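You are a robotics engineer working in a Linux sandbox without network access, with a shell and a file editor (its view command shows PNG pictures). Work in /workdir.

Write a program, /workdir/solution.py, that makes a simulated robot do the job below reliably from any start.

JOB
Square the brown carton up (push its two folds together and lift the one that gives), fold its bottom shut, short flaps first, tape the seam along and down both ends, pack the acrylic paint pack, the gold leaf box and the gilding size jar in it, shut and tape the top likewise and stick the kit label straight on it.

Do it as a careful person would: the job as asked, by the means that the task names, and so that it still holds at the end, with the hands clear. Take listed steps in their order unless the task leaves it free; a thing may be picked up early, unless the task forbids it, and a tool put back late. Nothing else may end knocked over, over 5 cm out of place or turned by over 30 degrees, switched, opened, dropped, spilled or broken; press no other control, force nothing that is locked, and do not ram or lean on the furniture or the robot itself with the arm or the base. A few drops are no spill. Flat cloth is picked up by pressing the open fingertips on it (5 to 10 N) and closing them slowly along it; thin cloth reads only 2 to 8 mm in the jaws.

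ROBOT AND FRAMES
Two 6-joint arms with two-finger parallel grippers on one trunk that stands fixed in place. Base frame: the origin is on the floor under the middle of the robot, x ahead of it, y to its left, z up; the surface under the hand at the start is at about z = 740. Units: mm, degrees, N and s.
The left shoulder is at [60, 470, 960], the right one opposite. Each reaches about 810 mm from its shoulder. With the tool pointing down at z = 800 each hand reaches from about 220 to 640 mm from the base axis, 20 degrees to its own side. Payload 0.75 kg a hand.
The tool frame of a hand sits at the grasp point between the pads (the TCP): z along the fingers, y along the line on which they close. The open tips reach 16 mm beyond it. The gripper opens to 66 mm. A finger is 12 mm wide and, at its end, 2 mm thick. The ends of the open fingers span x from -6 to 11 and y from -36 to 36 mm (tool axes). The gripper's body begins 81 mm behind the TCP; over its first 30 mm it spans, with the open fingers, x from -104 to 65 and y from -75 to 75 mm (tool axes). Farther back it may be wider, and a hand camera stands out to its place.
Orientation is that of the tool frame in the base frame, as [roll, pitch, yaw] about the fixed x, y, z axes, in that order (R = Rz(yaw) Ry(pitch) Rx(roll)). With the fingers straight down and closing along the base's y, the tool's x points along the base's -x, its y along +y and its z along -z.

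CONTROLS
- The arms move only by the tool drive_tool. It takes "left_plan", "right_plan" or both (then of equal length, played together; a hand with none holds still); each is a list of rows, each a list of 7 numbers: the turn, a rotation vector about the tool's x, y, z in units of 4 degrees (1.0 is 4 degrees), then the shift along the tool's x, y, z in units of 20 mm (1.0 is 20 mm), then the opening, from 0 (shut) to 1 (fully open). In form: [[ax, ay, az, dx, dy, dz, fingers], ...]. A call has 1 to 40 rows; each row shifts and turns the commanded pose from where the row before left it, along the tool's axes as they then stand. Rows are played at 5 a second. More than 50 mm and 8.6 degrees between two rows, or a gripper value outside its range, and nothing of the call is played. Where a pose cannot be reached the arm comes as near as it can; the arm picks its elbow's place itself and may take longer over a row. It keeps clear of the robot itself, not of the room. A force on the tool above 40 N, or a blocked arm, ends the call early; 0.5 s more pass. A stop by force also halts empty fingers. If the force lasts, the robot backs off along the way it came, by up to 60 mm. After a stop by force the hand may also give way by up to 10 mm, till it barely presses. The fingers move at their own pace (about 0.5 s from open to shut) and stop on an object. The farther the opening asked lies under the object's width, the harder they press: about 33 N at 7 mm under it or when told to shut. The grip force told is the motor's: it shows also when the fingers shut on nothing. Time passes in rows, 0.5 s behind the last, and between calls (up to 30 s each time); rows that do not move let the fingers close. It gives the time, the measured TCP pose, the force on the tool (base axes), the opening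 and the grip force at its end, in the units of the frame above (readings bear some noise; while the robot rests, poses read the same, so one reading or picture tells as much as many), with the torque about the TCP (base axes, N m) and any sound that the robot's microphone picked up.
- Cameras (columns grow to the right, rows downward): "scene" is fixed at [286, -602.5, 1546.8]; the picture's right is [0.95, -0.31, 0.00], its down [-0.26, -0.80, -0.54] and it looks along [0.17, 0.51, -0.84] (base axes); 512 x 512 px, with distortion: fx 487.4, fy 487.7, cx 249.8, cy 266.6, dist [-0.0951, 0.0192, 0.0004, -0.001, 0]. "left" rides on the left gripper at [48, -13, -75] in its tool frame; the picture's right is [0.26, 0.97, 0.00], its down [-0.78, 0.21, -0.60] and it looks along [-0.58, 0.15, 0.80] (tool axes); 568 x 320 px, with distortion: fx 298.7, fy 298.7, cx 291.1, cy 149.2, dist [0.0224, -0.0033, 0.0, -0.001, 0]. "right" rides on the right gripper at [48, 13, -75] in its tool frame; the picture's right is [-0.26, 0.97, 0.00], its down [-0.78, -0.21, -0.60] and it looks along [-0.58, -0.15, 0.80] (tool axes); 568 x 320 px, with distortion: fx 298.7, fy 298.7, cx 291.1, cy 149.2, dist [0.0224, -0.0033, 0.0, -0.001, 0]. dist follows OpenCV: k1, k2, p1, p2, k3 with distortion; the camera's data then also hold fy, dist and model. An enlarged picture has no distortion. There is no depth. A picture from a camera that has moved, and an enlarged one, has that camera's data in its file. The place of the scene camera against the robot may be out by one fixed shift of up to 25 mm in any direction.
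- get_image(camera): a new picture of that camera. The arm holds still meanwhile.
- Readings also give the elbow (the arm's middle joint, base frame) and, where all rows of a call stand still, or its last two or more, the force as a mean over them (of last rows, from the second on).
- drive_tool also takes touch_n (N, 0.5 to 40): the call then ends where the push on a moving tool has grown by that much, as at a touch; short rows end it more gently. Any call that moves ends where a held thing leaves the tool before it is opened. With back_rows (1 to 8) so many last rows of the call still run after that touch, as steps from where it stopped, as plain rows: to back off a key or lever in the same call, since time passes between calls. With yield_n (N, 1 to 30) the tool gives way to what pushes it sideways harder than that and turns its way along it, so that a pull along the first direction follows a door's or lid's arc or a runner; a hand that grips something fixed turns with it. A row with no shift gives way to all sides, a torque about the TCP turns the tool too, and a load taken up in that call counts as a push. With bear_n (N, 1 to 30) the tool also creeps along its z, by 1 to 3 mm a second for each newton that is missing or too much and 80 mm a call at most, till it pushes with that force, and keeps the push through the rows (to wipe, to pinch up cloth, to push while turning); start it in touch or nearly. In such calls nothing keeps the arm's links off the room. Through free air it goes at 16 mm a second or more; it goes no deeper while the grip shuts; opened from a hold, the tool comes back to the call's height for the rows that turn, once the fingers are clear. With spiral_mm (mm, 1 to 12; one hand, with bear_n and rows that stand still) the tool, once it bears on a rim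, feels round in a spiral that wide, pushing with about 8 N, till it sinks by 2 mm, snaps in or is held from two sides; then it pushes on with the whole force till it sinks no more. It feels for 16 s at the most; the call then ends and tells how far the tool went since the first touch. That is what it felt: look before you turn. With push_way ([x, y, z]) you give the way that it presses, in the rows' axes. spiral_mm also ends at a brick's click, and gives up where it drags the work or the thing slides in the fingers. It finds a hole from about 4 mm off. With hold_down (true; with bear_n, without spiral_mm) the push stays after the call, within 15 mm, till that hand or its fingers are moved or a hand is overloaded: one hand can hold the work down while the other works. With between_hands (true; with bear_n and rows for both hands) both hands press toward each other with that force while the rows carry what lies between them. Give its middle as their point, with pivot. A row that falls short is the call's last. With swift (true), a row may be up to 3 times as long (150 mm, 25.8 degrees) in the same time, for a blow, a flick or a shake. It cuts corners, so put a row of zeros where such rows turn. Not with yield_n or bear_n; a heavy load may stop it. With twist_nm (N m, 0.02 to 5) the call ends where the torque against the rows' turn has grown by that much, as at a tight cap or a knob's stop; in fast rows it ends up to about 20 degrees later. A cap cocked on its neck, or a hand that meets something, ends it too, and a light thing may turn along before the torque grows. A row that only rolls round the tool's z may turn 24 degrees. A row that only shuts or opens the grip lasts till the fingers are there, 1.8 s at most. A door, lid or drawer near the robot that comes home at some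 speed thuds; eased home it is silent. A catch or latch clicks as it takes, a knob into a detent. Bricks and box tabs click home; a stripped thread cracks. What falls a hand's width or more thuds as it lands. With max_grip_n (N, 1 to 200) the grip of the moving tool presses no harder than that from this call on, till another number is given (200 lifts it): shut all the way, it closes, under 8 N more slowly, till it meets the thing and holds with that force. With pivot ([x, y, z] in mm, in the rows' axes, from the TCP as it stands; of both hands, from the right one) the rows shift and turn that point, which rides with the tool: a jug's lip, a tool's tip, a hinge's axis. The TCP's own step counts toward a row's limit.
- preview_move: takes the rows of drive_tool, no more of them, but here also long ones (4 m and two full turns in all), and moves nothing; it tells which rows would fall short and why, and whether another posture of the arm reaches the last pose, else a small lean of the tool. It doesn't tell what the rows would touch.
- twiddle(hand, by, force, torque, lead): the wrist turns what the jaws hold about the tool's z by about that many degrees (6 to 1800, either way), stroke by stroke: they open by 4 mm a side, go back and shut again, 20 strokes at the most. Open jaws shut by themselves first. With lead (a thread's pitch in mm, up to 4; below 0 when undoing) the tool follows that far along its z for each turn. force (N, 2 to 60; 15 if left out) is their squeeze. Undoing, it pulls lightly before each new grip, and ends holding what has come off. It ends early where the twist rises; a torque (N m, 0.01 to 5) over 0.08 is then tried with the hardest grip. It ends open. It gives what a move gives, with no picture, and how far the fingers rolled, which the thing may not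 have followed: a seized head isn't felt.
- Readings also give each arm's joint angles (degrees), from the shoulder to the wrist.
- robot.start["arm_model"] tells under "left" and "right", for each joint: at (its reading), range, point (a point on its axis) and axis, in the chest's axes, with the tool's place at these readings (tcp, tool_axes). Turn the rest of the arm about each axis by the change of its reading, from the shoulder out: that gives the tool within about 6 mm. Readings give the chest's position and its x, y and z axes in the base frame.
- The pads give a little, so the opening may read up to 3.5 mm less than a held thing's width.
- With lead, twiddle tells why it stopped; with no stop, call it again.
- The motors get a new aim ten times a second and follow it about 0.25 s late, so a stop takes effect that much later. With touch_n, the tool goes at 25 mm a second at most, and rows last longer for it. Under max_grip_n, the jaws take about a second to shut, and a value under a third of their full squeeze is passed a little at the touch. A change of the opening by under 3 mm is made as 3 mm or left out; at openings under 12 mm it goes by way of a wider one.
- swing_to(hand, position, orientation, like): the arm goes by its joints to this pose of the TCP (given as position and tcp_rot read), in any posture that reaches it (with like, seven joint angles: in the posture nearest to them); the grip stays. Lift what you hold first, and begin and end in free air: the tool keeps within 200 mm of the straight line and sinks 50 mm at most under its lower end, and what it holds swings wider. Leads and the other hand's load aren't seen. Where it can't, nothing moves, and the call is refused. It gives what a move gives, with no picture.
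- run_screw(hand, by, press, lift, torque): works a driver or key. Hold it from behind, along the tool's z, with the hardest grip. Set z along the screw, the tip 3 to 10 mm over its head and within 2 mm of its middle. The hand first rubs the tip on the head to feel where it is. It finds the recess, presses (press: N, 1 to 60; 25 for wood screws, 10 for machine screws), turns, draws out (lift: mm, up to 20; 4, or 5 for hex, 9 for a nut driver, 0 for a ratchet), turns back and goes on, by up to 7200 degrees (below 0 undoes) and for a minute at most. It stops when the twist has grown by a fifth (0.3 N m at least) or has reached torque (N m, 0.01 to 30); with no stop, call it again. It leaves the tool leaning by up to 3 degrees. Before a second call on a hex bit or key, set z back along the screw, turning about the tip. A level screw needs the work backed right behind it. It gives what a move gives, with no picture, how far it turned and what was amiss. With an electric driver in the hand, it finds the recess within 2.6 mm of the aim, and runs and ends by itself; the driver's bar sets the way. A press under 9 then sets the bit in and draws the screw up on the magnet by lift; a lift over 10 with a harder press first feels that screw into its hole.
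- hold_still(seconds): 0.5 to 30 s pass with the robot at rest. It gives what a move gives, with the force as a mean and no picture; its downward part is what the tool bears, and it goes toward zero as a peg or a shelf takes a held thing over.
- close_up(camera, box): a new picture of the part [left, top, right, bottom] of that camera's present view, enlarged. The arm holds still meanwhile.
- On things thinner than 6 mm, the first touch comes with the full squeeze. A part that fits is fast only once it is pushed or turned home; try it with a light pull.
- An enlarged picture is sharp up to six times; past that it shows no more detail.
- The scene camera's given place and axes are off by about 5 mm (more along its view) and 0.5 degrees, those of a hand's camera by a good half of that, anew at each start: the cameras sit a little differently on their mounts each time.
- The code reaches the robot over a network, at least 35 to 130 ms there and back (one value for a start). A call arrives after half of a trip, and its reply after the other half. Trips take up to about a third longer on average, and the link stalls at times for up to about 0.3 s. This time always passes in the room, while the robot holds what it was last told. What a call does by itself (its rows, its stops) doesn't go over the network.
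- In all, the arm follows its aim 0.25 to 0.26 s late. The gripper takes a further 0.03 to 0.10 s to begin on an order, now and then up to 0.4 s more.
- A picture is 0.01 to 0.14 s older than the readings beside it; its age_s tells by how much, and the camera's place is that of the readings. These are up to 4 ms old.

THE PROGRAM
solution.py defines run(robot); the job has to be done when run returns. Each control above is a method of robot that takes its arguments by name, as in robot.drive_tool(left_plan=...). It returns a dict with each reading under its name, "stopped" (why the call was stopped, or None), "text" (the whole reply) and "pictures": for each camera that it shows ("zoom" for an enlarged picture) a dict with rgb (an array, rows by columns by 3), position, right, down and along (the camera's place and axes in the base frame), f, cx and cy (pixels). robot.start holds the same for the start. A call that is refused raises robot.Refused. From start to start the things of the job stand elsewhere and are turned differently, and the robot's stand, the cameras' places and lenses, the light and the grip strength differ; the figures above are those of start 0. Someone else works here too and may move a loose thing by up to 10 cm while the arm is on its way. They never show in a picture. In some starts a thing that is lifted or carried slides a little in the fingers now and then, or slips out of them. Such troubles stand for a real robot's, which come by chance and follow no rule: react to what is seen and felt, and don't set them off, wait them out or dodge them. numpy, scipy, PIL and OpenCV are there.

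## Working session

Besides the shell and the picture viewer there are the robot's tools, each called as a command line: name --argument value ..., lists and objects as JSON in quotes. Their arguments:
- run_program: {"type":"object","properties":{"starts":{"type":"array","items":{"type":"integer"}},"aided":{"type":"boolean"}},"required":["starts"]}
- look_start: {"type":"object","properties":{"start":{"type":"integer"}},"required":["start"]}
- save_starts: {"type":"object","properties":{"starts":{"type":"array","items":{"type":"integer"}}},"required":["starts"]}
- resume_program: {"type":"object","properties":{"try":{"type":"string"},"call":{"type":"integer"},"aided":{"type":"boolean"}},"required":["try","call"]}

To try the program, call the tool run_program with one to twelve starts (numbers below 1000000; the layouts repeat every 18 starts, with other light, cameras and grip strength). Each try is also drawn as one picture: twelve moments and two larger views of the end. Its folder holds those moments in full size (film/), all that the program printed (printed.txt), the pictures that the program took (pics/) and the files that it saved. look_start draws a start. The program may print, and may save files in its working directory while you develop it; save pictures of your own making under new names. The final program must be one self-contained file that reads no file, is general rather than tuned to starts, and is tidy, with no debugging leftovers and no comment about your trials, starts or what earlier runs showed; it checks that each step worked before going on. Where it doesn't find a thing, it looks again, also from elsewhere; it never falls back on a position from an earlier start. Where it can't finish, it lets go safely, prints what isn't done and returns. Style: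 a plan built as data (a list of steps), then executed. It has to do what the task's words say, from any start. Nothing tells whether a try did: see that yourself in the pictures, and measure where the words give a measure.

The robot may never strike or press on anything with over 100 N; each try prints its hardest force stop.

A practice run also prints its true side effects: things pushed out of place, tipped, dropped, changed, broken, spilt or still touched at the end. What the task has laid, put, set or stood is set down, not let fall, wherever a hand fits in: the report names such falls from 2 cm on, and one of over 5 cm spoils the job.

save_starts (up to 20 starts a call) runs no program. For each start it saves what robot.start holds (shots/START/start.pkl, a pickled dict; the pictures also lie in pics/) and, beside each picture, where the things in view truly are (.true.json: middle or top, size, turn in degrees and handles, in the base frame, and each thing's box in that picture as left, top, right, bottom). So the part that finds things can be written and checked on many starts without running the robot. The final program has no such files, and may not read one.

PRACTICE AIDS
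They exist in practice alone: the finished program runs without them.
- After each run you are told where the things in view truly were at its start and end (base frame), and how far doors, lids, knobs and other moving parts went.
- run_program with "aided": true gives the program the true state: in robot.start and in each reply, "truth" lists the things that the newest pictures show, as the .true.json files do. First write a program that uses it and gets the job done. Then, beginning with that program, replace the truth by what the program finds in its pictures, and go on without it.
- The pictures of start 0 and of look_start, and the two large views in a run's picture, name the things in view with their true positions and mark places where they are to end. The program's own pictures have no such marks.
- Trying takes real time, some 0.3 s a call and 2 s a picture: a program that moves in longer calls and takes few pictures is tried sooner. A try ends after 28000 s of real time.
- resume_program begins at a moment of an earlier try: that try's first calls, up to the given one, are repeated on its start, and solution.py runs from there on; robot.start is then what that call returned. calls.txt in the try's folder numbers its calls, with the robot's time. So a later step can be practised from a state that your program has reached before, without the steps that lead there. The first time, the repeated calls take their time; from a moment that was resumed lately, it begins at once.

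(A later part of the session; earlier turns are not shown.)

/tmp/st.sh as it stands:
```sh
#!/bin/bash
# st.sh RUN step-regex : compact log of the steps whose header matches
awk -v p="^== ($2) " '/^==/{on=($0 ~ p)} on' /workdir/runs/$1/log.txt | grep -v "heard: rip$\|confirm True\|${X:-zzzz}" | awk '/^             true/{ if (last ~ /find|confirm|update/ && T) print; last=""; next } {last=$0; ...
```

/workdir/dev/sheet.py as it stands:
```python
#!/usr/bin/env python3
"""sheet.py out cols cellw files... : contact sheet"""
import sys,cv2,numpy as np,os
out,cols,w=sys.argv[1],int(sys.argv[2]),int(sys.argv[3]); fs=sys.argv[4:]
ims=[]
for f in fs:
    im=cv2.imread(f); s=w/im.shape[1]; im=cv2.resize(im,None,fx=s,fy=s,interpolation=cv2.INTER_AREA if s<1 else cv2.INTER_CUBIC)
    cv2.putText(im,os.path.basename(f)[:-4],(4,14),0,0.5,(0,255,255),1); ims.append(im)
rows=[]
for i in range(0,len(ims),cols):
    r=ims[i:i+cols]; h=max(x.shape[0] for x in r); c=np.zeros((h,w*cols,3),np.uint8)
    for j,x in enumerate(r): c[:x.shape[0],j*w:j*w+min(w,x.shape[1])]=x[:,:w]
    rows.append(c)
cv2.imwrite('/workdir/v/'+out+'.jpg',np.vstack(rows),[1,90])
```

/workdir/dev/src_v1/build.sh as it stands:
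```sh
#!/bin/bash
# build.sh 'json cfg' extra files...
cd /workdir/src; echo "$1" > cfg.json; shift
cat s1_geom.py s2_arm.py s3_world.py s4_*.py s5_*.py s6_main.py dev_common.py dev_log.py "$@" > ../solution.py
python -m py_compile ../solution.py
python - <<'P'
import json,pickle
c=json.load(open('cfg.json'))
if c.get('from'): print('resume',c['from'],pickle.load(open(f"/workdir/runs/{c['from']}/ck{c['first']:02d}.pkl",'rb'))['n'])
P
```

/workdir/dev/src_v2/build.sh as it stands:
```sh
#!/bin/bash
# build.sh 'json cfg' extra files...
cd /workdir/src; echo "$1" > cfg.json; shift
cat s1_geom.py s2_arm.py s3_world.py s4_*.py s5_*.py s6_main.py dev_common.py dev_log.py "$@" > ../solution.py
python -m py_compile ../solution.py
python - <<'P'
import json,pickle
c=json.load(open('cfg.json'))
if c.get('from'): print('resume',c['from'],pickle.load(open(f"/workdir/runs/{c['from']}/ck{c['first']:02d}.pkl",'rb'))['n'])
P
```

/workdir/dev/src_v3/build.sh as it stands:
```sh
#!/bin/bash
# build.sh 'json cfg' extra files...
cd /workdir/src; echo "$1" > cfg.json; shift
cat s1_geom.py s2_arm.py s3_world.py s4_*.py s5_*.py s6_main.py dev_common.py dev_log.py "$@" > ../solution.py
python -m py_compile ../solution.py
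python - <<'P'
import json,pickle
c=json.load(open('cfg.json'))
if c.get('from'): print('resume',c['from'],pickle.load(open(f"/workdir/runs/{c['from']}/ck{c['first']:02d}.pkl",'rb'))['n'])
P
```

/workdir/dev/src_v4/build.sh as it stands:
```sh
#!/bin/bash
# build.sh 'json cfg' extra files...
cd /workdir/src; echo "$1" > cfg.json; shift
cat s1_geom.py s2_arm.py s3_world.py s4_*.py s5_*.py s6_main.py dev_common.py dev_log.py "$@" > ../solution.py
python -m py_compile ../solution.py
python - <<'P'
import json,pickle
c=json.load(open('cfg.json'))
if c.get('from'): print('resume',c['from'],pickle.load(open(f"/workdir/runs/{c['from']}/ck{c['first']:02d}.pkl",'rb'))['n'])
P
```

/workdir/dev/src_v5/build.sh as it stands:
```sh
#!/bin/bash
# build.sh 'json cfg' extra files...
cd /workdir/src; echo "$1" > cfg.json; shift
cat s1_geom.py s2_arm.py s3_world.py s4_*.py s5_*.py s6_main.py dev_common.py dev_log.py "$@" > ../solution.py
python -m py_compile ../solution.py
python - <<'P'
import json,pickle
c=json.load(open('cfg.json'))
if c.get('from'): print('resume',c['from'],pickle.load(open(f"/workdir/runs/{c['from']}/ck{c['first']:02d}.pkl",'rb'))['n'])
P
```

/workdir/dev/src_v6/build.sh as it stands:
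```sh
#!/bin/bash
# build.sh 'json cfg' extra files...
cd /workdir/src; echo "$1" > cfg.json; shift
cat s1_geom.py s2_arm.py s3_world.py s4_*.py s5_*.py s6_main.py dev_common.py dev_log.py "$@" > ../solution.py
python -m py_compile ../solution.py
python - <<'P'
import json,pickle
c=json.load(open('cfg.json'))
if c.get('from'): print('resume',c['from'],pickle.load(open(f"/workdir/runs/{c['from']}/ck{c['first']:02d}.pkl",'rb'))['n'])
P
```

resume_program --try "098_start100" --call 373 --aided true

```text
start 100: the program ran to its end; ended at 837 s after 48 calls; force stops 0; side effects: none; picture: runs/100_start100/film.png
truly, at the start (base frame, mm): acrylic paint pack middle [420.0, 303.0, 754.0], turned -58.0 degrees; brown carton inside top [463.0, -51.0, 818.0], turned -128.0 degrees; gold leaf box middle [338.0, 129.0, 756.0], turned 168.0 degrees; gilding size jar middle [313.0, 271.0, 760.0], turned -34.0 degrees; kit label middle [565.0, 180.0, 815.0], turned -90.0 degrees; brown carton back bottom flap middle [335.0, -141.0, 751.0], turned to 0.0 degrees (shut 90.0, open 0.0); brown carton right bottom flap middle [320.0, -168.0, 744.0], turned to -0.0 degrees (shut 90.0, open 0.0); brown carton front bottom flap middle [428.0, -24.0, 742.0], turned to 0.0 degrees (shut 90.0, open 0.0); brown carton back wall middle [405.0, -196.0, 751.0], turned to 178.0 degrees (shut 90.0, open 0.0); brown carton left bottom flap middle [450.0, -2.0, 748.0], turned to 0.0 degrees (shut 90.0, open 0.0); brown carton right wall middle [387.0, -220.0, 744.0], turned to 2.0 degrees (shut 90.0, open 0.0); brown carton left wall middle [517.0, -55.0, 748.0], turned to 2.0 degrees (shut 90.0, open 0.0); brown carton back top flap middle [475.0, -251.0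, 751.0], turned to 0.0 degrees (shut 90.0, open 0.0); brown carton right top flap middle [453.0, -273.0, 744.0], turned to -0.0 degrees (shut 90.0, open 0.0); brown carton front top flap middle [568.0, -134.0, 742.0], turned to 0.0 degrees (shut 90.0, open 0.0); brown carton left top flap middle [583.0, -108.0, 748.0], turned to 0.0 degrees (shut 90.0, open 0.0)
truly, at the end (base frame, mm): brown carton middle [412.0, -15.0, 792.0], turned -90.0 degrees; acrylic paint pack middle [420.0, 303.0, 754.0], turned -58.0 degrees; brown carton inside top [336.0, -16.0, 748.0], turned -90.0 degrees; gold leaf box middle [334.0, 455.0, 756.0], turned 178.0 degrees; gilding size jar middle [313.0, 271.0, 760.0], turned -34.0 degrees; kit label middle [565.0, 180.0, 815.0], turned -90.0 degrees; brown carton left top flap middle [335.0, 88.0, 877.0], turned to 0.0 degrees (shut 90.0, open 0.0); brown carton back top flap middle [260.0, -22.0, 881.0], turned to 1.2 degrees (shut 90.0, open 0.0); brown carton front top flap middle [412.0, -15.0, 881.0], turned to 0.3 degrees (shut 90.0, open 0.0); brown carton right top flap middle [336.0, -126.0, 877.0], turned to -0.0 degrees (shut 90.0, open 0.0); brown carton left wall middle [335.0, 88.0, 792.0], turned to 87.5 degrees (shut 90.0, open 0.0); brown carton back wall middle [259.0, -22.0, 792.0], turned to 92.5 degrees (shut 90.0, open 0.0); brown carton right wall middle [336.0, -126.0, 792.0], turned to 87.5 degrees (shut 90.0, open 0.0); brown carton left bottom flap middle [337.0, 50.0, 746.0], turned to 89.9 degrees (shut 90.0, open 0.0); brown carton front bottom flap middle [374.0, -15.0, 742.0], turned to 90.2 degrees (shut 90.0, open 0.0); brown carton back bottom flap middle [297.0, -22.0, 742.0], turned to 90.2 degrees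 (shut 90.0, open 0.0)
truly, parts that move: brown carton back bottom flap turns from 90 (shut) to 0 (open) degrees: 0 at the start, 0 to 90.2 on the way, 90.2 at the end; brown carton right bottom flap turns from 90 (shut) to 0 (open) degrees: -0 at the start, -0 to 89.9 on the way, 89.9 at the end; brown carton front bottom flap turns from 90 (shut) to 0 (open) degrees: 0 at the start, 0 to 90.2 on the way, 90.2 at the end; brown carton back wall turns from 90 (shut) to 0 (open) degrees: 178 at the start, 92.5 to 178 on the way, 92.5 at the end; brown carton left bottom flap turns from 90 (shut) to 0 (open) degrees: 0 at the start, 0 to 89.9 on the way, 89.9 at the end; brown carton right wall turns from 90 (shut) to 0 (open) degrees: 2 at the start, 2 to 87.5 on the way, 87.5 at the end; brown carton left wall turns from 90 (shut) to 0 (open) degrees: 2 at the start, 2 to 87.5 on the way, 87.5 at the end; brown carton back top flap turns from 90 (shut) to 0 (open) degrees: 0 at the start, 0 to 1.2 on the way, 1.2 at the end
```

```bash
cd /workdir; cut -c1-230 runs/100_start100/log.txt | sed 's/  */ /g' | tail -22; cd src;  ./build.sh '{"rec":1,"from":"098_start97","first":6,"upto":8,"setbacks":0,"snap":["start"],"split":["start"],"chunk":2,"watch":["x"]}'
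```

```text
== 10 stand it top up (call 373, t 0, real 3)
 380 confirm True [145/152 d1.4 n1 p3] ly [ 354.9 -101.2 818.5] x [ -0.1 100. 0. ] z [100. 0.1 0. ] sh 88 fl [90. 1.]
 true ly [ 353.3 -101.9 818.4] x [ 0.6 -100. 0.1] z [100. 0.6 -0.1] sh 88 fl [90. 1.]
 388 confirm True [140/140 d9.0 n1 p3] ly [ 354.9 -101.2 818.5] x [ -0.1 100. 0. ] z [100. 0.1 0. ] sh 88 fl [90. 1.]
 true ly [ 353.3 -101.9 818.4] x [ 0.6 -100. 0.1] z [100. 0.6 -0.1] sh 88 fl [90. 1.]
 392 take l [323 7 842] e[-2.1 -1.9 -0.1] r0.5 F[-5 14 6] w48.5 | r [ 326 -213 841] e[-1.8 -0.2 -1.8] r0.4 F[ 0 -11 0] w47.5
 393 move l [323 26 950] e[-2.3 -3.1 1.3] r1.0 F[ 7 5 -3] w48.8 | r [ 322 -191 945] e[-5.6 1.6 -4.3] r0.9 F[ 4 -10 -8] w48.2
 true ly [345.9 -81.5 919.7] x [ -0.4 -100. -2.4] z [ 98. 0.1 -19.7] sh 88 fl [90. 1.]
 395 move l [326 68 956] e[-2.8 -3. 1. ] r0.8 F[ 6 4 -6] w48.5 | r [ 323 -149 954] e[-7.9 2.7 -1.8] r1.7 F[ -2 -10 -7] w48.2
 true ly [335.7 -39.9 921. ] x [ -1.9 -100. -0.9] z [ 83.3 -1. -55.4] sh 88 fl [90. 1.]
 397 move l [335 89 955] e[-3.8 -2. -1.2] r0.3 F[ 2 8 -6] w48.5 | r [ 332 -127 954] e[-7.5 3.8 -2.8] r1.3 F[ -3 -10 -7] w48.2
 true up [330.6 -18.1 918.8] az 89.0 tilt 34 sh 92 fl [ 0. 0. 1. -0.] [90. 0. 90. 90.]
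 399 move l [348 88 949] e[-4.4 -2.9 -2.8] r0.6 F[-2 10 -6] w48.5 | r [ 345 -129 950] e[-8.2 2.3 -1.8] r1.1 F[ -7 -13 2] w47.9
 true up [330.2 -19.5 917.7] az 88.5 tilt 11 sh 92 fl [ 0. 0. 0. -0.] [90. 90. 90. 90.]
 401 move l [355 90 822] e[-4.3 -1.5 1.4] r0.4 F[-3 10 6] w48.5 | r [ 351 -128 821] e[-7.6 2.6 0.8] r1.2 F[ -3 -10 5] w47.5
 true up [330.2 -18.5 792.9] az 88.7 tilt 0 sh 92 fl [ 0. 0. 1. -0.] [90. 90. 90. 90.]
 403 move l [355 89 821] e[-4.1 -1.6 1.1] r0.4 F[-4 9 4] w48.5 | r [ 352 -128 821] e[-7.4 2.7 0.6] r1.3 F[ -4 -10 4] w47.5
 true up [330.4 -18.5 792.8] az 88.8 tilt 0 sh 92 fl [ 0. 0. 1. -0.] [90. 90. 90. 90.]
 409 leave l [355 119 857] e[-3.8 -1.6 -3.1] r1.0 F[ 5 -3 -7] w48.2 | r [ 371 -163 858] e[11.9 -2.1 -2. ] r1.6 F[ 5 3 -7] w47.9
 409 find None [148/160 d0.9 n1 p3] up [335.9 -20.9 792.2] az 90.4 tilt 0 sh 92 fl [ 0. 1. -0. 1.] [90. 90. 90. 90.]
 true up [335.2 -21.1 792.3] az 90.2 tilt 0 sh 92 fl [ 0. 0. 1. -0.] [90. 90. 90. 90.]
end 421 {'left': 1.9, 'right': 1.7} real 76
resume 098_start97 272
```

resume_program --try "098_start97" --call 272 --aided true

```text
start 97: the program ran to its end; ended at 776 s after 122 calls; force stops 0; side effects: none; picture: runs/101_start97/film.png
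truly, at the start (base frame, mm): brown carton middle [522.0, -16.0, 742.0], turned -97.0 degrees; acrylic paint pack middle [398.0, 305.0, 754.0], turned -95.0 degrees; brown carton inside top [478.0, -11.0, 818.0], turned -97.0 degrees; gold leaf box middle [350.0, 167.0, 756.0], turned -64.0 degrees; gilding size jar middle [547.0, 320.0, 760.0], turned -120.0 degrees; kit label middle [585.0, 182.0, 815.0], turned -67.0 degrees; label feeder middle [609.0, 193.0, 777.0], turned -67.0 degrees; brown carton back bottom flap middle [415.0, -154.0, 751.0], turned to 0.0 degrees (shut 90.0, open 0.0); brown carton front bottom flap middle [434.0, -5.0, 742.0], turned to 0.0 degrees (shut 90.0, open 0.0); brown carton right bottom flap middle [415.0, -184.0, 744.0], turned to -0.0 degrees (shut 90.0, open 0.0); brown carton left bottom flap middle [441.0, 24.0, 748.0], turned to 0.0 degrees (shut 90.0, open 0.0); brown carton back wall middle [503.0, -165.0, 751.0], turned to 178.0 degrees (shut 90.0, open 0.0); brown carton right wall middle [499.0, -195.0, 744.0], turned to 2.0 degrees (shut 90.0, open 0.0); brown carton left wall middle [526.0, 14.0, 748.0], turned to 2.0 degrees (shut 90.0, open 0.0); brown carton left top flap middle [610.0, 3.0, 748.0], turned to 0.0 degrees (shut 90.0, open 0.0); brown carton back top flap middle [591.0, -176.0, 751.0], turned to 0.0 degrees (shut 90.0, open 0.0)
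truly, at the end (base frame, mm): brown carton middle [303.0, -177.0, 866.0], turned -54.0 degrees; acrylic paint pack middle [398.0, 305.0, 754.0], turned -95.0 degrees; brown carton inside top [365.0, -132.0, 911.0], turned -54.0 degrees; gold leaf box middle [340.0, 511.0, 756.0], turned 0.0 degrees; gilding size jar middle [547.0, 320.0, 760.0], turned -120.0 degrees; kit label middle [585.0, 182.0, 815.0], turned -67.0 degrees; brown carton right bottom flap middle [408.0, -189.0, 913.0], turned to 89.9 degrees (shut 90.0, open 0.0); brown carton right wall middle [430.0, -221.0, 866.0], turned to 87.8 degrees (shut 90.0, open 0.0); brown carton left wall middle [304.0, -48.0, 866.0], turned to 87.8 degrees (shut 90.0, open 0.0); brown carton left bottom flap middle [325.0, -80.0, 913.0], turned to 89.9 degrees (shut 90.0, open 0.0); brown carton back bottom flap middle [400.0, -114.0, 917.0], turned to 90.2 degrees (shut 90.0, open 0.0); brown carton front bottom flap middle [334.0, -155.0, 917.0], turned to 90.2 degrees (shut 90.0, open 0.0); brown carton right top flap middle [429.0, -221.0, 782.0], turned to 0.1 degrees (shut 90.0, open 0.0); brown carton left top flap middle [304.0, -48.0, 782.0], turned to 0.0 degrees (shut 90.0, open 0.0); red tape gun middle [501.0, -386.0, 769.0], turned -8.0 degrees; brown carton back wall middle [431.0, -92.0, 866.0], turned to 92.2 degrees (shut 90.0, open 0.0)
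truly, parts that move: brown carton back bottom flap turns from 90 (shut) to 0 (open) degrees: 0 at the start, 0 to 90.3 on the way, 90.2 at the end; brown carton front bottom flap turns from 90 (shut) to 0 (open) degrees: 0 at the start, 0 to 90.3 on the way, 90.2 at the end; brown carton right bottom flap turns from 90 (shut) to 0 (open) degrees: -0 at the start, -0 to 125.2 on the way, 89.9 at the end; brown carton left bottom flap turns from 90 (shut) to 0 (open) degrees: 0 at the start, 0 to 117.7 on the way, 89.9 at the end; brown carton back wall turns from 90 (shut) to 0 (open) degrees: 178 at the start, 49.3 to 178 on the way, 92.2 at the end; brown carton right wall turns from 90 (shut) to 0 (open) degrees: 2 at the start, 2 to 130.7 on the way, 87.8 at the end; brown carton left wall turns from 90 (shut) to 0 (open) degrees: 2 at the start, 2 to 130.7 on the way, 87.8 at the end; brown carton left top flap turns from 90 (shut) to 0 (open) degrees: 0 at the start, 0 to 0 on the way, 0 at the end
```

```bash
cd /workdir; T=1 W=170 /tmp/st.sh 101_start97 '6|7' | grep -v "true$" | tail -42; cd runs/101_start97; python ../../dev/sheet.py a 2 570 look*tape_shows.jpg
```

```text
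 true up [369.5 -144.9 868.4] az 126.4 tilt 1 sh 90 fl [0 89 72 88] [-1 0 1 0]
 301 fold r [441 -194 941] e[1.1 1 1.5] r0.7 F[2 2 4] w2.7
 302 update None [82/86 d1.4 n1 p3] up [366.3 -140 866.5] az 125.6 tilt 0 sh 88 fl [66 88 41 88] [-0 1 1 -1]
 true up [366.6 -141.6 867.4] az 125.3 tilt 0 sh 88 fl [65 88 43 89] [-1 0 0 0]
 311 catch l [321 -98 950] e[-3.1 -3.5 6.1] r0.9 F[-1 2 6] w63.2
 313 press l [318 -90 924] e[-11.9 -0.1 -2.4] r1.7 F[0 -8 14] w49.3
 313 find None [68/87 d1.1 n15 p3] up [368.7 -132.1 866.5] az 127.6 tilt 0 sh 85 fl [90 90 90 90] [-0 1 1 -2]
 true up [365.6 -135.4 870.5] az 125.0 tilt 3 sh 88 fl [90 90 88 90] [0 0 -2 0]
== 7 tape the bottom (call 316, t 619)
 332 lift r [466 -397 856] e[-2.6 -1.8 -2.7] r0.6 F[0 1 -10] w21.8
 339 seat r [370 -293 1062] e[0.8 -0.4 -4.7] r1.2 F[-7 -5 -8] w21.8
 340 round r [490 -274 1047] e[-2 -0 -3.3] r1.0 F[-8 -3 -6] w21.8
 344 update None [45/63 d1.4 n6 p2] up [369.4 -130.9 866.5] az 124.6 tilt 0 sh 88 fl [90 90 90 90] [-0 1 1 -3]
 true up [369.7 -131.5 871] az 125.8 tilt 3 sh 88 fl [90 90 88 90] [0 0 -4 0]
 346 in_hand [79/130 p3] [2.5 0.4 -1.3 -3 -1.3 -0.7] nominal [-140 -5 -37] seen [-134 -5 -36] true slant -85 roller [-139 -11 -37]
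 350 start r [472 -254 1050] e[-0.4 1 0.5] r1.0 F[13 -5 -1] w22.1
 gun true slant -88 roller [-122 -5 -40]
 352 start r [460 -239 1095] e[-2.7 3.9 -2.1] r1.0 F[1 -2 -10] w22.4
 gun true slant -93 roller [-118 -6 2]
 354 start r [459 -238 1116] e[-1.7 2.2 -0.9] r1.0 F[1 -2 -10] w21.8
 gun true slant -90 roller [-108 -8 24]
 356 start r [449 -228 1107] e[-0.2 -3.9 2.4] r0.8 F[5 0 2] w21.8
 gun true slant -92 roller [-98 -5 14]
 heard: rip, rip, rip
 358 start r [391 -149 1107] e[2 -1.7 3.3] r0.4 F[-2 -6 -1] w21.8
 gun true slant -94 roller [-8 -2 13]
 360 away l [330 -89 973] e[-0.7 0.5 -3.1] r0.5 F[1 -1 -5] w61.9
 364 press l [383 -50 924] e[0.3 -1.6 -2] r0.7 F[-4 4 16] w0.0
 364 update None [102/140 d1.0 n6 p2] up [366.3 -128.5 866.5] az 125.4 tilt 0 sh 88 fl [90 90 90 90] [-0 1 0 -1]
 true up [367.3 -129.7 866.3] az 125.5 tilt 0 sh 88 fl [90 90 90 90] [2 0 -1 0]
 366 in_hand [76/117 p3] [3.8 1.1 -3.9 0.2 -3.1 0.6] nominal [-11 3 15] seen [-8 -2 16] true slant -94 roller [-11 -3 13]
 heard: rip, rip, rip, rip, rip
 heard: snap
 372 finish r [272 18 1058] e[-2.6 0.9 0.7] r0.6 F[-2 17 -1] w21.8
 381 down r [471 -395 764] e[1.9 -0.4 4.1] r0.7 F[-4 -1 4] w21.8
 384 find None [92/95 d1.0 n1 p2] up [367.3 -130.7 866.5] az 126.4 tilt 0 sh 88 fl [90 90 90 90] [-0 1 1 -1]
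 true up [367.5 -132.3 866.3] az 126.2 tilt 0 sh 88 fl [90 90 90 90] [1 0 0 0]
 386 tape_shows True (2 calls)
 388 tape_shows True (3 calls)
 391 find None [224/233 d0.8 n1 p3] up [367.2 -131 866.5] az 126.9 tilt 0 sh 88 fl [90 90 90 90] [-0 1 0 -1]
 true up [367.5 -132.3 866.3] az 126.2 tilt 0 sh 88 fl [90 90 90 90] [0 0 0 0]
end 394 {'left': 33.3, 'right': 33.7} real 694
```

View /workdir/v/a.jpg

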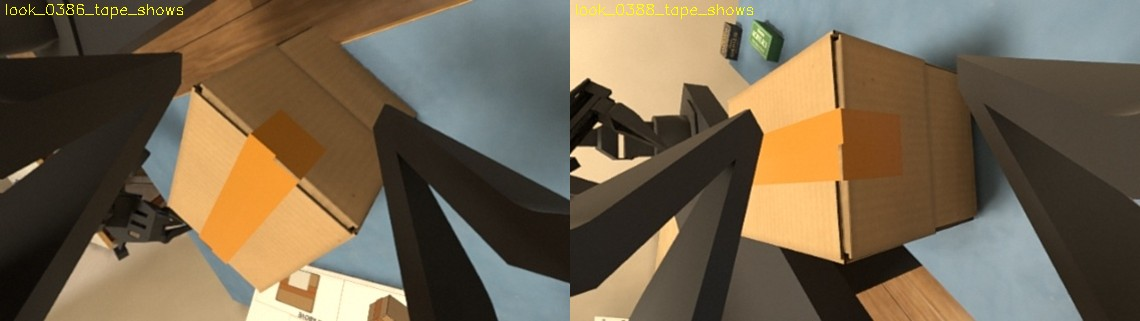

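```bash
cd /workdir/src; ./build.sh '{"rec":1,"setbacks":6}'; du -sh /workdir/runs; df -h /workdir | tail -1; rm -f /workdir/runs/0[0-8]*/p[0-9]*.pkl /workdir/runs/09[0-7]*/p[0-9]*.pkl; (nohup sh -c 'for i in $(seq 400); do free -m | sed -n 2p; sleep 15; done' > /tmp/mem.log 2>&1 &)
```

```text
7.7G	/workdir/runs
/dev/vda        252G  9.2G   72G  12% /
```

run_program --starts '[98,101,102,104,106,108,109,110,111,112,113,115]' --aided true

```text
start 98: the program ran to its end; ended at 1932 s after 1007 calls; force stops 0; side effects: none; picture: runs/102_start98/film.png
truly, at the start (base frame, mm): brown carton middle [460.0, -75.0, 742.0], turned -90.0 degrees; acrylic paint pack middle [429.0, 278.0, 754.0], turned -23.0 degrees; brown carton inside top [415.0, -75.0, 818.0], turned -90.0 degrees; gold leaf box middle [326.0, 116.0, 756.0], turned -108.0 degrees; gilding size jar middle [459.0, 153.0, 760.0], turned -18.0 degrees; kit label middle [555.0, 140.0, 815.0], turned -90.0 degrees; brown carton back bottom flap middle [371.0, -225.0, 751.0], turned to 0.0 degrees (shut 90.0, open 0.0); brown carton front bottom flap middle [371.0, -75.0, 742.0], turned to 0.0 degrees (shut 90.0, open 0.0); brown carton left bottom flap middle [375.0, -45.0, 748.0], turned to 0.0 degrees (shut 90.0, open 0.0); brown carton right bottom flap middle [375.0, -255.0, 744.0], turned to -0.0 degrees (shut 90.0, open 0.0); brown carton back wall middle [460.0, -225.0, 751.0], turned to 178.0 degrees (shut 90.0, open 0.0); brown carton left wall middle [460.0, -45.0, 748.0], turned to 2.0 degrees (shut 90.0, open 0.0); brown carton right wall middle [460.0, -255.0, 744.0], turned to 2.0 degrees (shut 90.0, open 0.0); label feeder middle [581.0, 140.0, 777.0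], turned -90.0 degrees; brown carton back top flap middle [549.0, -225.0, 751.0], turned to 0.0 degrees (shut 90.0, open 0.0); brown carton left top flap middle [545.0, -45.0, 748.0], turned to 0.0 degrees (shut 90.0, open 0.0)
truly, at the end (base frame, mm): brown carton middle [428.0, -113.0, 792.0], turned -59.0 degrees; kit label middle [335.0, -168.0, 845.0], turned -150.0 degrees
truly, parts that move: brown carton back bottom flap turns from 90 (shut) to 0 (open) degrees: 0 at the start, 0 to 90.3 on the way, 90 at the end; brown carton front bottom flap turns from 90 (shut) to 0 (open) degrees: 0 at the start, 0 to 90.3 on the way, 90 at the end; brown carton left bottom flap turns from 90 (shut) to 0 (open) degrees: 0 at the start, 0 to 116.8 on the way, 89.7 at the end; brown carton right bottom flap turns from 90 (shut) to 0 (open) degrees: -0 at the start, -0 to 122.4 on the way, 89.7 at the end; brown carton back wall turns from 90 (shut) to 0 (open) degrees: 178 at the start, 49.4 to 178 on the way, 91.5 at the end; brown carton left wall turns from 90 (shut) to 0 (open) degrees: 2 at the start, 2 to 130.6 on the way, 88.5 at the end; brown carton right wall turns from 90 (shut) to 0 (open) degrees: 2 at the start, 2 to 130.6 on the way, 88.5 at the end; brown carton back top flap turns from 90 (shut) to 0 (open) degrees: 0 at the start, -63.1 to 90.3 on the way, 90.2 at the end
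Setback at 'pack the gold leaf box': the hand does not get round the gold leaf box
Setback at 'pack the gold leaf box': the jaws have missed the gold leaf box
Setback at 'pack the gold leaf box': the jaws have missed the gold leaf box
Setback at 'pack the gold leaf box': the jaws have missed the gold leaf box
Setback at 'pack the gilding size jar': a move was stopped: stopped in row 6 (left hand): the held thing left the tool; the commanded pose is now the measured one

start 101: the program ran to its end; ended at 513 s after 176 calls; force stops 0; side effects: none; picture: runs/102_start101/film.png
truly, at the start (base frame, mm): acrylic paint pack middle [376.0, 101.0, 754.0], turned -70.0 degrees; brown carton inside top [478.0, -212.0, 818.0], turned -88.0 degrees; gold leaf box middle [324.0, -68.0, 756.0], turned 129.0 degrees; gilding size jar middle [542.0, 107.0, 760.0], turned 46.0 degrees; kit label middle [544.0, -12.0, 815.0], turned -89.0 degrees; brown carton back bottom flap middle [438.0, -363.0, 751.0], turned to 0.0 degrees (shut 90.0, open 0.0); brown carton right bottom flap middle [443.0, -393.0, 744.0], turned to -0.0 degrees (shut 90.0, open 0.0); brown carton back wall middle [527.0, -360.0, 751.0], turned to 178.0 degrees (shut 90.0, open 0.0); brown carton right wall middle [528.0, -390.0, 744.0], turned to 2.0 degrees (shut 90.0, open 0.0); label feeder middle [570.0, -11.0, 777.0], turned -89.0 degrees; brown carton back top flap middle [615.0, -357.0, 751.0], turned to 0.0 degrees (shut 90.0, open 0.0); brown carton right top flap middle [612.0, -388.0, 744.0], turned to -0.0 degrees (shut 90.0, open 0.0); brown carton front bottom flap middle [433.0, -213.0, 742.0], turned to 0.0 degrees (shut 90.0, open 0.0); brown carton left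 bottom flap middle [436.0, -183.0, 748.0], turned to 0.0 degrees (shut 90.0, open 0.0); brown carton left wall middle [521.0, -180.0, 748.0], turned to 2.0 degrees (shut 90.0, open 0.0); red tape gun middle [428.0, -648.0, 769.0], turned -5.0 degrees
truly, at the end (base frame, mm): acrylic paint pack middle [307.0, 307.0, 754.0], turned 0.0 degrees; brown carton inside top [481.0, -208.0, 819.0], turned -150.0 degrees; gold leaf box middle [462.0, 308.0, 756.0], turned -180.0 degrees; gilding size jar middle [542.0, 107.0, 760.0], turned 46.0 degrees; kit label middle [544.0, -12.0, 815.0], turned -89.0 degrees
truly, parts that move: brown carton back bottom flap turns from 90 (shut) to 0 (open) degrees: 0 at the start, 0 to 0 on the way, 0 at the end; brown carton right bottom flap turns from 90 (shut) to 0 (open) degrees: -0 at the start, -0 to 0.1 on the way, 0.1 at the end; brown carton back wall turns from 90 (shut) to 0 (open) degrees: 178 at the start, 178 to 178 on the way, 178 at the end; brown carton right wall turns from 90 (shut) to 0 (open) degrees: 2 at the start, 2 to 2 on the way, 2 at the end; brown carton back top flap turns from 90 (shut) to 0 (open) degrees: 0 at the start, 0 to 0 on the way, -0 at the end; brown carton right top flap turns from 90 (shut) to 0 (open) degrees: -0 at the start, -0 to -0 on the way, 0 at the end; brown carton front bottom flap turns from 90 (shut) to 0 (open) degrees: 0 at the start, 0 to 0 on the way, -0 at the end; brown carton left bottom flap turns from 90 (shut) to 0 (open) degrees: 0 at the start, 0 to 0.4 on the way, 0.4 at the end
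Setback at 'lay the flat carton ready': it has not worked
Setback at 'lay the flat carton ready': no room or reach to square the carton
Setback at 'lay the flat carton ready': no room or reach to square the carton
Setback at 'lay the flat carton ready': no room or reach to square the carton
Setback at 'lay the flat carton ready': no room or reach to square the carton
Setback at 'lay the flat carton ready': no room or reach to square the carton
Not done: lay the flat carton ready
Not done: push its folds together and lift the one that gives
Not done: square the carton up
Not done: stand it bottom up
Not done: fold the short bottom flaps
Not done: fold the long bottom flaps
Not done: tape the bottom
Not done: have the tape gun back in its place
Not done: lay it on its side
Not done: stand it top up
Not done: spread the long flaps
Not done: spread the short flaps
Not done: pack the acrylic paint pack
Not done: pack the gold leaf box
Not done: pack the gilding size jar
Not done: draw it over for taping
Not done: fold the short top flaps
Not done: fold the long top flaps
Not done: tape the top
Not done: have the tape gun back in its place
Not done: make room for the label
Not done: stick the label on
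Not done: take the hands clear

start 102: the program ran to its end; ended at 1681 s after 819 calls; force stops 0; side effects: none; picture: runs/102_start102/film.png
truly, at the start (base frame, mm): brown carton middle [460.0, -175.0, 742.0], turned -90.0 degrees; acrylic paint pack middle [579.0, 152.0, 754.0], turned -165.0 degrees; brown carton inside top [415.0, -175.0, 818.0], turned -90.0 degrees; gold leaf box middle [447.0, 45.0, 756.0], turned -19.0 degrees; gilding size jar middle [299.0, 116.0, 760.0], turned -87.0 degrees; kit label middle [555.0, 40.0, 815.0], turned -90.0 degrees; brown carton front bottom flap middle [371.0, -175.0, 742.0], turned to 0.0 degrees (shut 90.0, open 0.0); brown carton back bottom flap middle [371.0, -325.0, 751.0], turned to 0.0 degrees (shut 90.0, open 0.0); brown carton left bottom flap middle [375.0, -145.0, 748.0], turned to 0.0 degrees (shut 90.0, open 0.0); brown carton right bottom flap middle [375.0, -355.0, 744.0], turned to -0.0 degrees (shut 90.0, open 0.0); brown carton left wall middle [460.0, -145.0, 748.0], turned to 2.0 degrees (shut 90.0, open 0.0); brown carton back wall middle [460.0, -325.0, 751.0], turned to 178.0 degrees (shut 90.0, open 0.0); brown carton right wall middle [460.0, -355.0, 744.0], turned to 2.0 degrees (shut 90.0, open 0.0); brown carton left top flap middle [545.0, -145.0, 748.0], turned to 0.0 degrees (shut 90.0, open 0.0); brown carton front top flap middle [549.0, -175.0, 742.0], turned to 0.0 degrees (shut 90.0, open 0.0); brown carton back top flap middle [549.0, -325.0, 751.0], turned to 0.0 degrees (shut 90.0, open 0.0)
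truly, at the end (base frame, mm): brown carton middle [436.0, -109.0, 792.0], turned -60.0 degrees; kit label middle [341.0, -166.0, 845.0], turned -150.0 degrees; red tape gun middle [483.0, -573.0, 769.0], turned 11.0 degrees
truly, parts that move: brown carton front bottom flap turns from 90 (shut) to 0 (open) degrees: 0 at the start, -0.1 to 90.3 on the way, 90 at the end; brown carton back bottom flap turns from 90 (shut) to 0 (open) degrees: 0 at the start, 0 to 90.3 on the way, 90 at the end; brown carton left bottom flap turns from 90 (shut) to 0 (open) degrees: 0 at the start, 0 to 118.3 on the way, 89.7 at the end; brown carton right bottom flap turns from 90 (shut) to 0 (open) degrees: -0 at the start, -0 to 125.7 on the way, 89.7 at the end; brown carton left wall turns from 90 (shut) to 0 (open) degrees: 2 at the start, 2 to 135 on the way, 88.2 at the end; brown carton back wall turns from 90 (shut) to 0 (open) degrees: 178 at the start, 45 to 178 on the way, 91.8 at the end; brown carton right wall turns from 90 (shut) to 0 (open) degrees: 2 at the start, 2 to 135 on the way, 88.2 at the end; brown carton left top flap turns from 90 (shut) to 0 (open) degrees: 0 at the start, -61 to 118.5 on the way, 89.9 at the end

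start 104: the program ran to its end; ended at 1552 s after 735 calls; force stops 0; side effects: none; picture: runs/102_start104/film.png
truly, at the start (base frame, mm): brown carton middle [390.0, -251.0, 742.0], turned -95.0 degrees; acrylic paint pack middle [460.0, -21.0, 754.0], turned 67.0 degrees; brown carton inside top [345.0, -247.0, 818.0], turned -95.0 degrees; gold leaf box middle [324.0, 27.0, 756.0], turned 105.0 degrees; gilding size jar middle [377.0, 176.0, 760.0], turned -17.0 degrees; kit label middle [579.0, -43.0, 815.0], turned -94.0 degrees; brown carton back top flap middle [467.0, -407.0, 751.0], turned to 0.0 degrees (shut 90.0, open 0.0); brown carton back wall middle [378.0, -400.0, 751.0], turned to 178.0 degrees (shut 90.0, open 0.0); brown carton right top flap middle [460.0, -437.0, 744.0], turned to -0.0 degrees (shut 90.0, open 0.0); brown carton front top flap middle [478.0, -258.0, 742.0], turned to 0.0 degrees (shut 90.0, open 0.0); brown carton right wall middle [376.0, -430.0, 744.0], turned to 2.0 degrees (shut 90.0, open 0.0); brown carton left top flap middle [477.0, -227.0, 748.0], turned to 0.0 degrees (shut 90.0, open 0.0); brown carton left wall middle [392.0, -221.0, 748.0], turned to 2.0 degrees (shut 90.0, open 0.0); brown carton back bottom flap middle [289.0, -393.0, 751.0], turned to 0.0 degrees (shut 90.0, open 0.0); brown carton right bottom flap middle [291.0, -423.0, 744.0], turned to -0.0 degrees (shut 90.0, open 0.0); brown carton front bottom flap middle [301.0, -244.0, 742.0], turned to 0.0 degrees (shut 90.0, open 0.0)
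truly, at the end (base frame, mm): brown carton middle [307.0, -182.0, 866.0], turned -56.0 degrees; acrylic paint pack middle [495.0, 308.0, 754.0], turned 179.0 degrees; brown carton inside top [371.0, -139.0, 911.0], turned -56.0 degrees; gold leaf box middle [343.0, 310.0, 756.0], turned 179.0 degrees; gilding size jar middle [377.0, 176.0, 760.0], turned -17.0 degrees; kit label middle [579.0, -43.0, 815.0], turned -94.0 degrees; brown carton back bottom flap middle [406.0, -123.0, 917.0], turned to 90.2 degrees (shut 90.0, open 0.0); brown carton left bottom flap middle [333.0, -86.0, 913.0], turned to 89.9 degrees (shut 90.0, open 0.0); brown carton back wall middle [438.0, -101.0, 866.0], turned to 92.4 degrees (shut 90.0, open 0.0); brown carton left wall middle [313.0, -53.0, 866.0], turned to 87.6 degrees (shut 90.0, open 0.0); brown carton front bottom flap middle [339.0, -161.0, 917.0], turned to 90.2 degrees (shut 90.0, open 0.0); brown carton right bottom flap middle [412.0, -198.0, 913.0], turned to 89.9 degrees (shut 90.0, open 0.0); brown carton back top flap middle [438.0, -101.0, 778.0], turned to 0.4 degrees (shut 90.0, open 0.0); brown carton right wall middle [432.0, -230.0, 866.0], turned to 87.6 degrees (shut 90.0, open 0.0); brown carton left top flap middle [312.0, -53.0, 782.0], turned to -1.0 degrees (shut 90.0, open 0.0); label feeder middle [605.0, -45.0, 777.0], turned -94.0 degrees
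truly, parts that move: brown carton back top flap turns from 90 (shut) to 0 (open) degrees: 0 at the start, -0.7 to 3.7 on the way, 0.4 at the end; brown carton back wall turns from 90 (shut) to 0 (open) degrees: 178 at the start, 46.3 to 178 on the way, 92.4 at the end; brown carton right top flap turns from 90 (shut) to 0 (open) degrees: -0 at the start, -0 to 1.5 on the way, 1.5 at the end; brown carton front top flap turns from 90 (shut) to 0 (open) degrees: 0 at the start, -3.1 to 0.8 on the way, 0.4 at the end; brown carton right wall turns from 90 (shut) to 0 (open) degrees: 2 at the start, 2 to 133.7 on the way, 87.6 at the end; brown carton left top flap turns from 90 (shut) to 0 (open) degrees: 0 at the start, -2.7 to 0.3 on the way, -1 at the end; brown carton left wall turns from 90 (shut) to 0 (open) degrees: 2 at the start, 2 to 133.7 on the way, 87.6 at the end; brown carton back bottom flap turns from 90 (shut) to 0 (open) degrees: 0 at the start, 0 to 90.3 on the way, 90.2 at the end
Setback at 'tape the bottom': swing_to was refused: it found no way there; nothing moved
Setback at 'have the tape gun back in its place': it has not worked
Setback at 'have the tape gun back in its place': cannot find the tape gun
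Setback at 'have the tape gun back in its place': cannot find the tape gun
Setback at 'have the tape gun back in its place': cannot find the tape gun
Setback at 'have the tape gun back in its place': cannot find the tape gun
Setback at 'have the tape gun back in its place': cannot find the tape gun

start 106: the program ran to its end; ended at 1481 s after 727 calls; force stops 0; side effects: none; picture: runs/102_start106/film.png
truly, at the start (base frame, mm): brown carton middle [423.0, -57.0, 742.0], turned -72.0 degrees; acrylic paint pack middle [334.0, 287.0, 754.0], turned -101.0 degrees; brown carton inside top [381.0, -70.0, 818.0], turned -72.0 degrees; gold leaf box middle [499.0, 298.0, 756.0], turned 47.0 degrees; gilding size jar middle [429.0, 180.0, 760.0], turned 35.0 degrees; kit label middle [573.0, 134.0, 815.0], turned -72.0 degrees; brown carton left bottom flap middle [333.0, -54.0, 748.0], turned to 0.0 degrees (shut 90.0, open 0.0); brown carton front bottom flap middle [339.0, -84.0, 742.0], turned to 0.0 degrees (shut 90.0, open 0.0); brown carton back bottom flap middle [385.0, -227.0, 751.0], turned to 0.0 degrees (shut 90.0, open 0.0); brown carton left wall middle [414.0, -28.0, 748.0], turned to 2.0 degrees (shut 90.0, open 0.0); brown carton back wall middle [469.0, -199.0, 751.0], turned to 178.0 degrees (shut 90.0, open 0.0); brown carton right bottom flap middle [398.0, -254.0, 744.0], turned to -0.0 degrees (shut 90.0, open 0.0); label feeder middle [598.0, 142.0, 777.0], turned -72.0 degrees; brown carton right wall middle [479.0, -228.0, 744.0], turned to 2.0 degrees (shut 90.0, open 0.0); brown carton left top flap middle [495.0, -2.0, 748.0], turned to 0.0 degrees (shut 90.0, open 0.0); brown carton front top flap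 middle [508.0, -29.0, 742.0], turned to 0.0 degrees (shut 90.0, open 0.0)
truly, at the end (base frame, mm): brown carton middle [432.0, -113.0, 792.0], turned -58.0 degrees; kit label middle [342.0, -177.0, 845.0], turned -148.0 degrees; brown carton right top flap middle [404.0, -216.0, 839.0], turned to 89.9 degrees (shut 90.0, open 0.0); brown carton back top flap middle [338.0, -181.0, 843.0], turned to 90.2 degrees (shut 90.0, open 0.0); brown carton right wall middle [426.0, -248.0, 792.0], turned to 87.5 degrees (shut 90.0, open 0.0); red tape gun middle [478.0, -466.0, 769.0], turned 12.0 degrees; brown carton front top flap middle [400.0, -134.0, 843.0], turned to 90.2 degrees (shut 90.0, open 0.0); brown carton back wall middle [306.0, -201.0, 792.0], turned to 92.5 degrees (shut 90.0, open 0.0); brown carton left top flap middle [333.0, -99.0, 839.0], turned to 89.9 degrees (shut 90.0, open 0.0)
truly, parts that move: brown carton left bottom flap turns from 90 (shut) to 0 (open) degrees: 0 at the start, 0 to 119.5 on the way, 89.7 at the end; brown carton front bottom flap turns from 90 (shut) to 0 (open) degrees: 0 at the start, -0.5 to 90.3 on the way, 90 at the end; brown carton back bottom flap turns from 90 (shut) to 0 (open) degrees: 0 at the start, -0.4 to 90.3 on the way, 90 at the end; brown carton left wall turns from 90 (shut) to 0 (open) degrees: 2 at the start, 2 to 133.4 on the way, 87.5 at the end; brown carton back wall turns from 90 (shut) to 0 (open) degrees: 178 at the start, 46.6 to 178 on the way, 92.5 at the end; brown carton right bottom flap turns from 90 (shut) to 0 (open) degrees: -0 at the start, -0 to 124.5 on the way, 89.7 at the end; brown carton right wall turns from 90 (shut) to 0 (open) degrees: 2 at the start, 2 to 133.4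 on the way, 87.5 at the end; brown carton left top flap turns from 90 (shut) to 0 (open) degrees: 0 at the start, -61.2 to 119.5 on the way, 89.9 at the end

start 108: the program ran to its end; ended at 1726 s after 895 calls; force stops 0; side effects: none; picture: runs/102_start108/film.png
truly, at the start (base frame, mm): brown carton middle [408.0, -153.0, 742.0], turned -72.0 degrees; acrylic paint pack middle [326.0, 235.0, 754.0], turned -7.0 degrees; brown carton inside top [366.0, -167.0, 818.0], turned -72.0 degrees; gold leaf box middle [314.0, 109.0, 756.0], turned 82.0 degrees; gilding size jar middle [406.0, 82.0, 760.0], turned -163.0 degrees; kit label middle [539.0, 113.0, 815.0], turned -102.0 degrees; brown carton left bottom flap middle [318.0, -151.0, 748.0], turned to 0.0 degrees (shut 90.0, open 0.0); brown carton front bottom flap middle [324.0, -181.0, 742.0], turned to 0.0 degrees (shut 90.0, open 0.0); brown carton left wall middle [399.0, -125.0, 748.0], turned to 2.0 degrees (shut 90.0, open 0.0); brown carton left top flap middle [480.0, -98.0, 748.0], turned to 0.0 degrees (shut 90.0, open 0.0); label feeder middle [564.0, 108.0, 777.0], turned -102.0 degrees; brown carton back bottom flap middle [370.0, -323.0, 751.0], turned to 0.0 degrees (shut 90.0, open 0.0); brown carton front top flap middle [493.0, -126.0, 742.0], turned to 0.0 degrees (shut 90.0, open 0.0); brown carton back wall middle [455.0, -296.0, 751.0], turned to 178.0 degrees (shut 90.0, open 0.0); brown carton back top flap middle [539.0, -268.0, 751.0], turned to 0.0 degrees (shut 90.0, open 0.0)
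truly, at the end (base frame, mm): brown carton middle [426.0, -102.0, 792.0], turned -57.0 degrees; kit label middle [336.0, -167.0, 845.0], turned -147.0 degrees; brown carton back top flap middle [333.0, -171.0, 843.0], turned to 90.2 degrees (shut 90.0, open 0.0); red tape gun middle [472.0, -548.0, 769.0], turned 33.0 degrees; brown carton front top flap middle [394.0, -123.0, 843.0], turned to 90.2 degrees (shut 90.0, open 0.0); brown carton back wall middle [301.0, -192.0, 792.0], turned to 92.5 degrees (shut 90.0, open 0.0); brown carton left top flap middle [327.0, -89.0, 839.0], turned to 89.9 degrees (shut 90.0, open 0.0)
truly, parts that move: brown carton left bottom flap turns from 90 (shut) to 0 (open) degrees: 0 at the start, 0 to 118.9 on the way, 89.7 at the end; brown carton front bottom flap turns from 90 (shut) to 0 (open) degrees: 0 at the start, -0.7 to 90.3 on the way, 90 at the end; brown carton left wall turns from 90 (shut) to 0 (open) degrees: 2 at the start, 2 to 132.4 on the way, 87.5 at the end; brown carton left top flap turns from 90 (shut) to 0 (open) degrees: 0 at the start, -61.6 to 116.7 on the way, 89.9 at the end; brown carton back bottom flap turns from 90 (shut) to 0 (open) degrees: 0 at the start, -0.7 to 90.3 on the way, 90 at the end; brown carton front top flap turns from 90 (shut) to 0 (open) degrees: 0 at the start, -63.2 to 90.3 on the way, 90.2 at the end; brown carton back wall turns from 90 (shut) to 0 (open) degrees: 178 at the start, 47.6 to 178 on the way, 92.5 at the end; brown carton back top flap turns from 90 (shut) to 0 (open) degrees: 0 at the start, -64.1 to 90.3 on the way, 90.2 at the end
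Setback at 'tape the top': it has not worked

start 109: the program ran to its end; ended at 1600 s after 752 calls; force stops 0; side effects: none; picture: runs/102_start109/film.png
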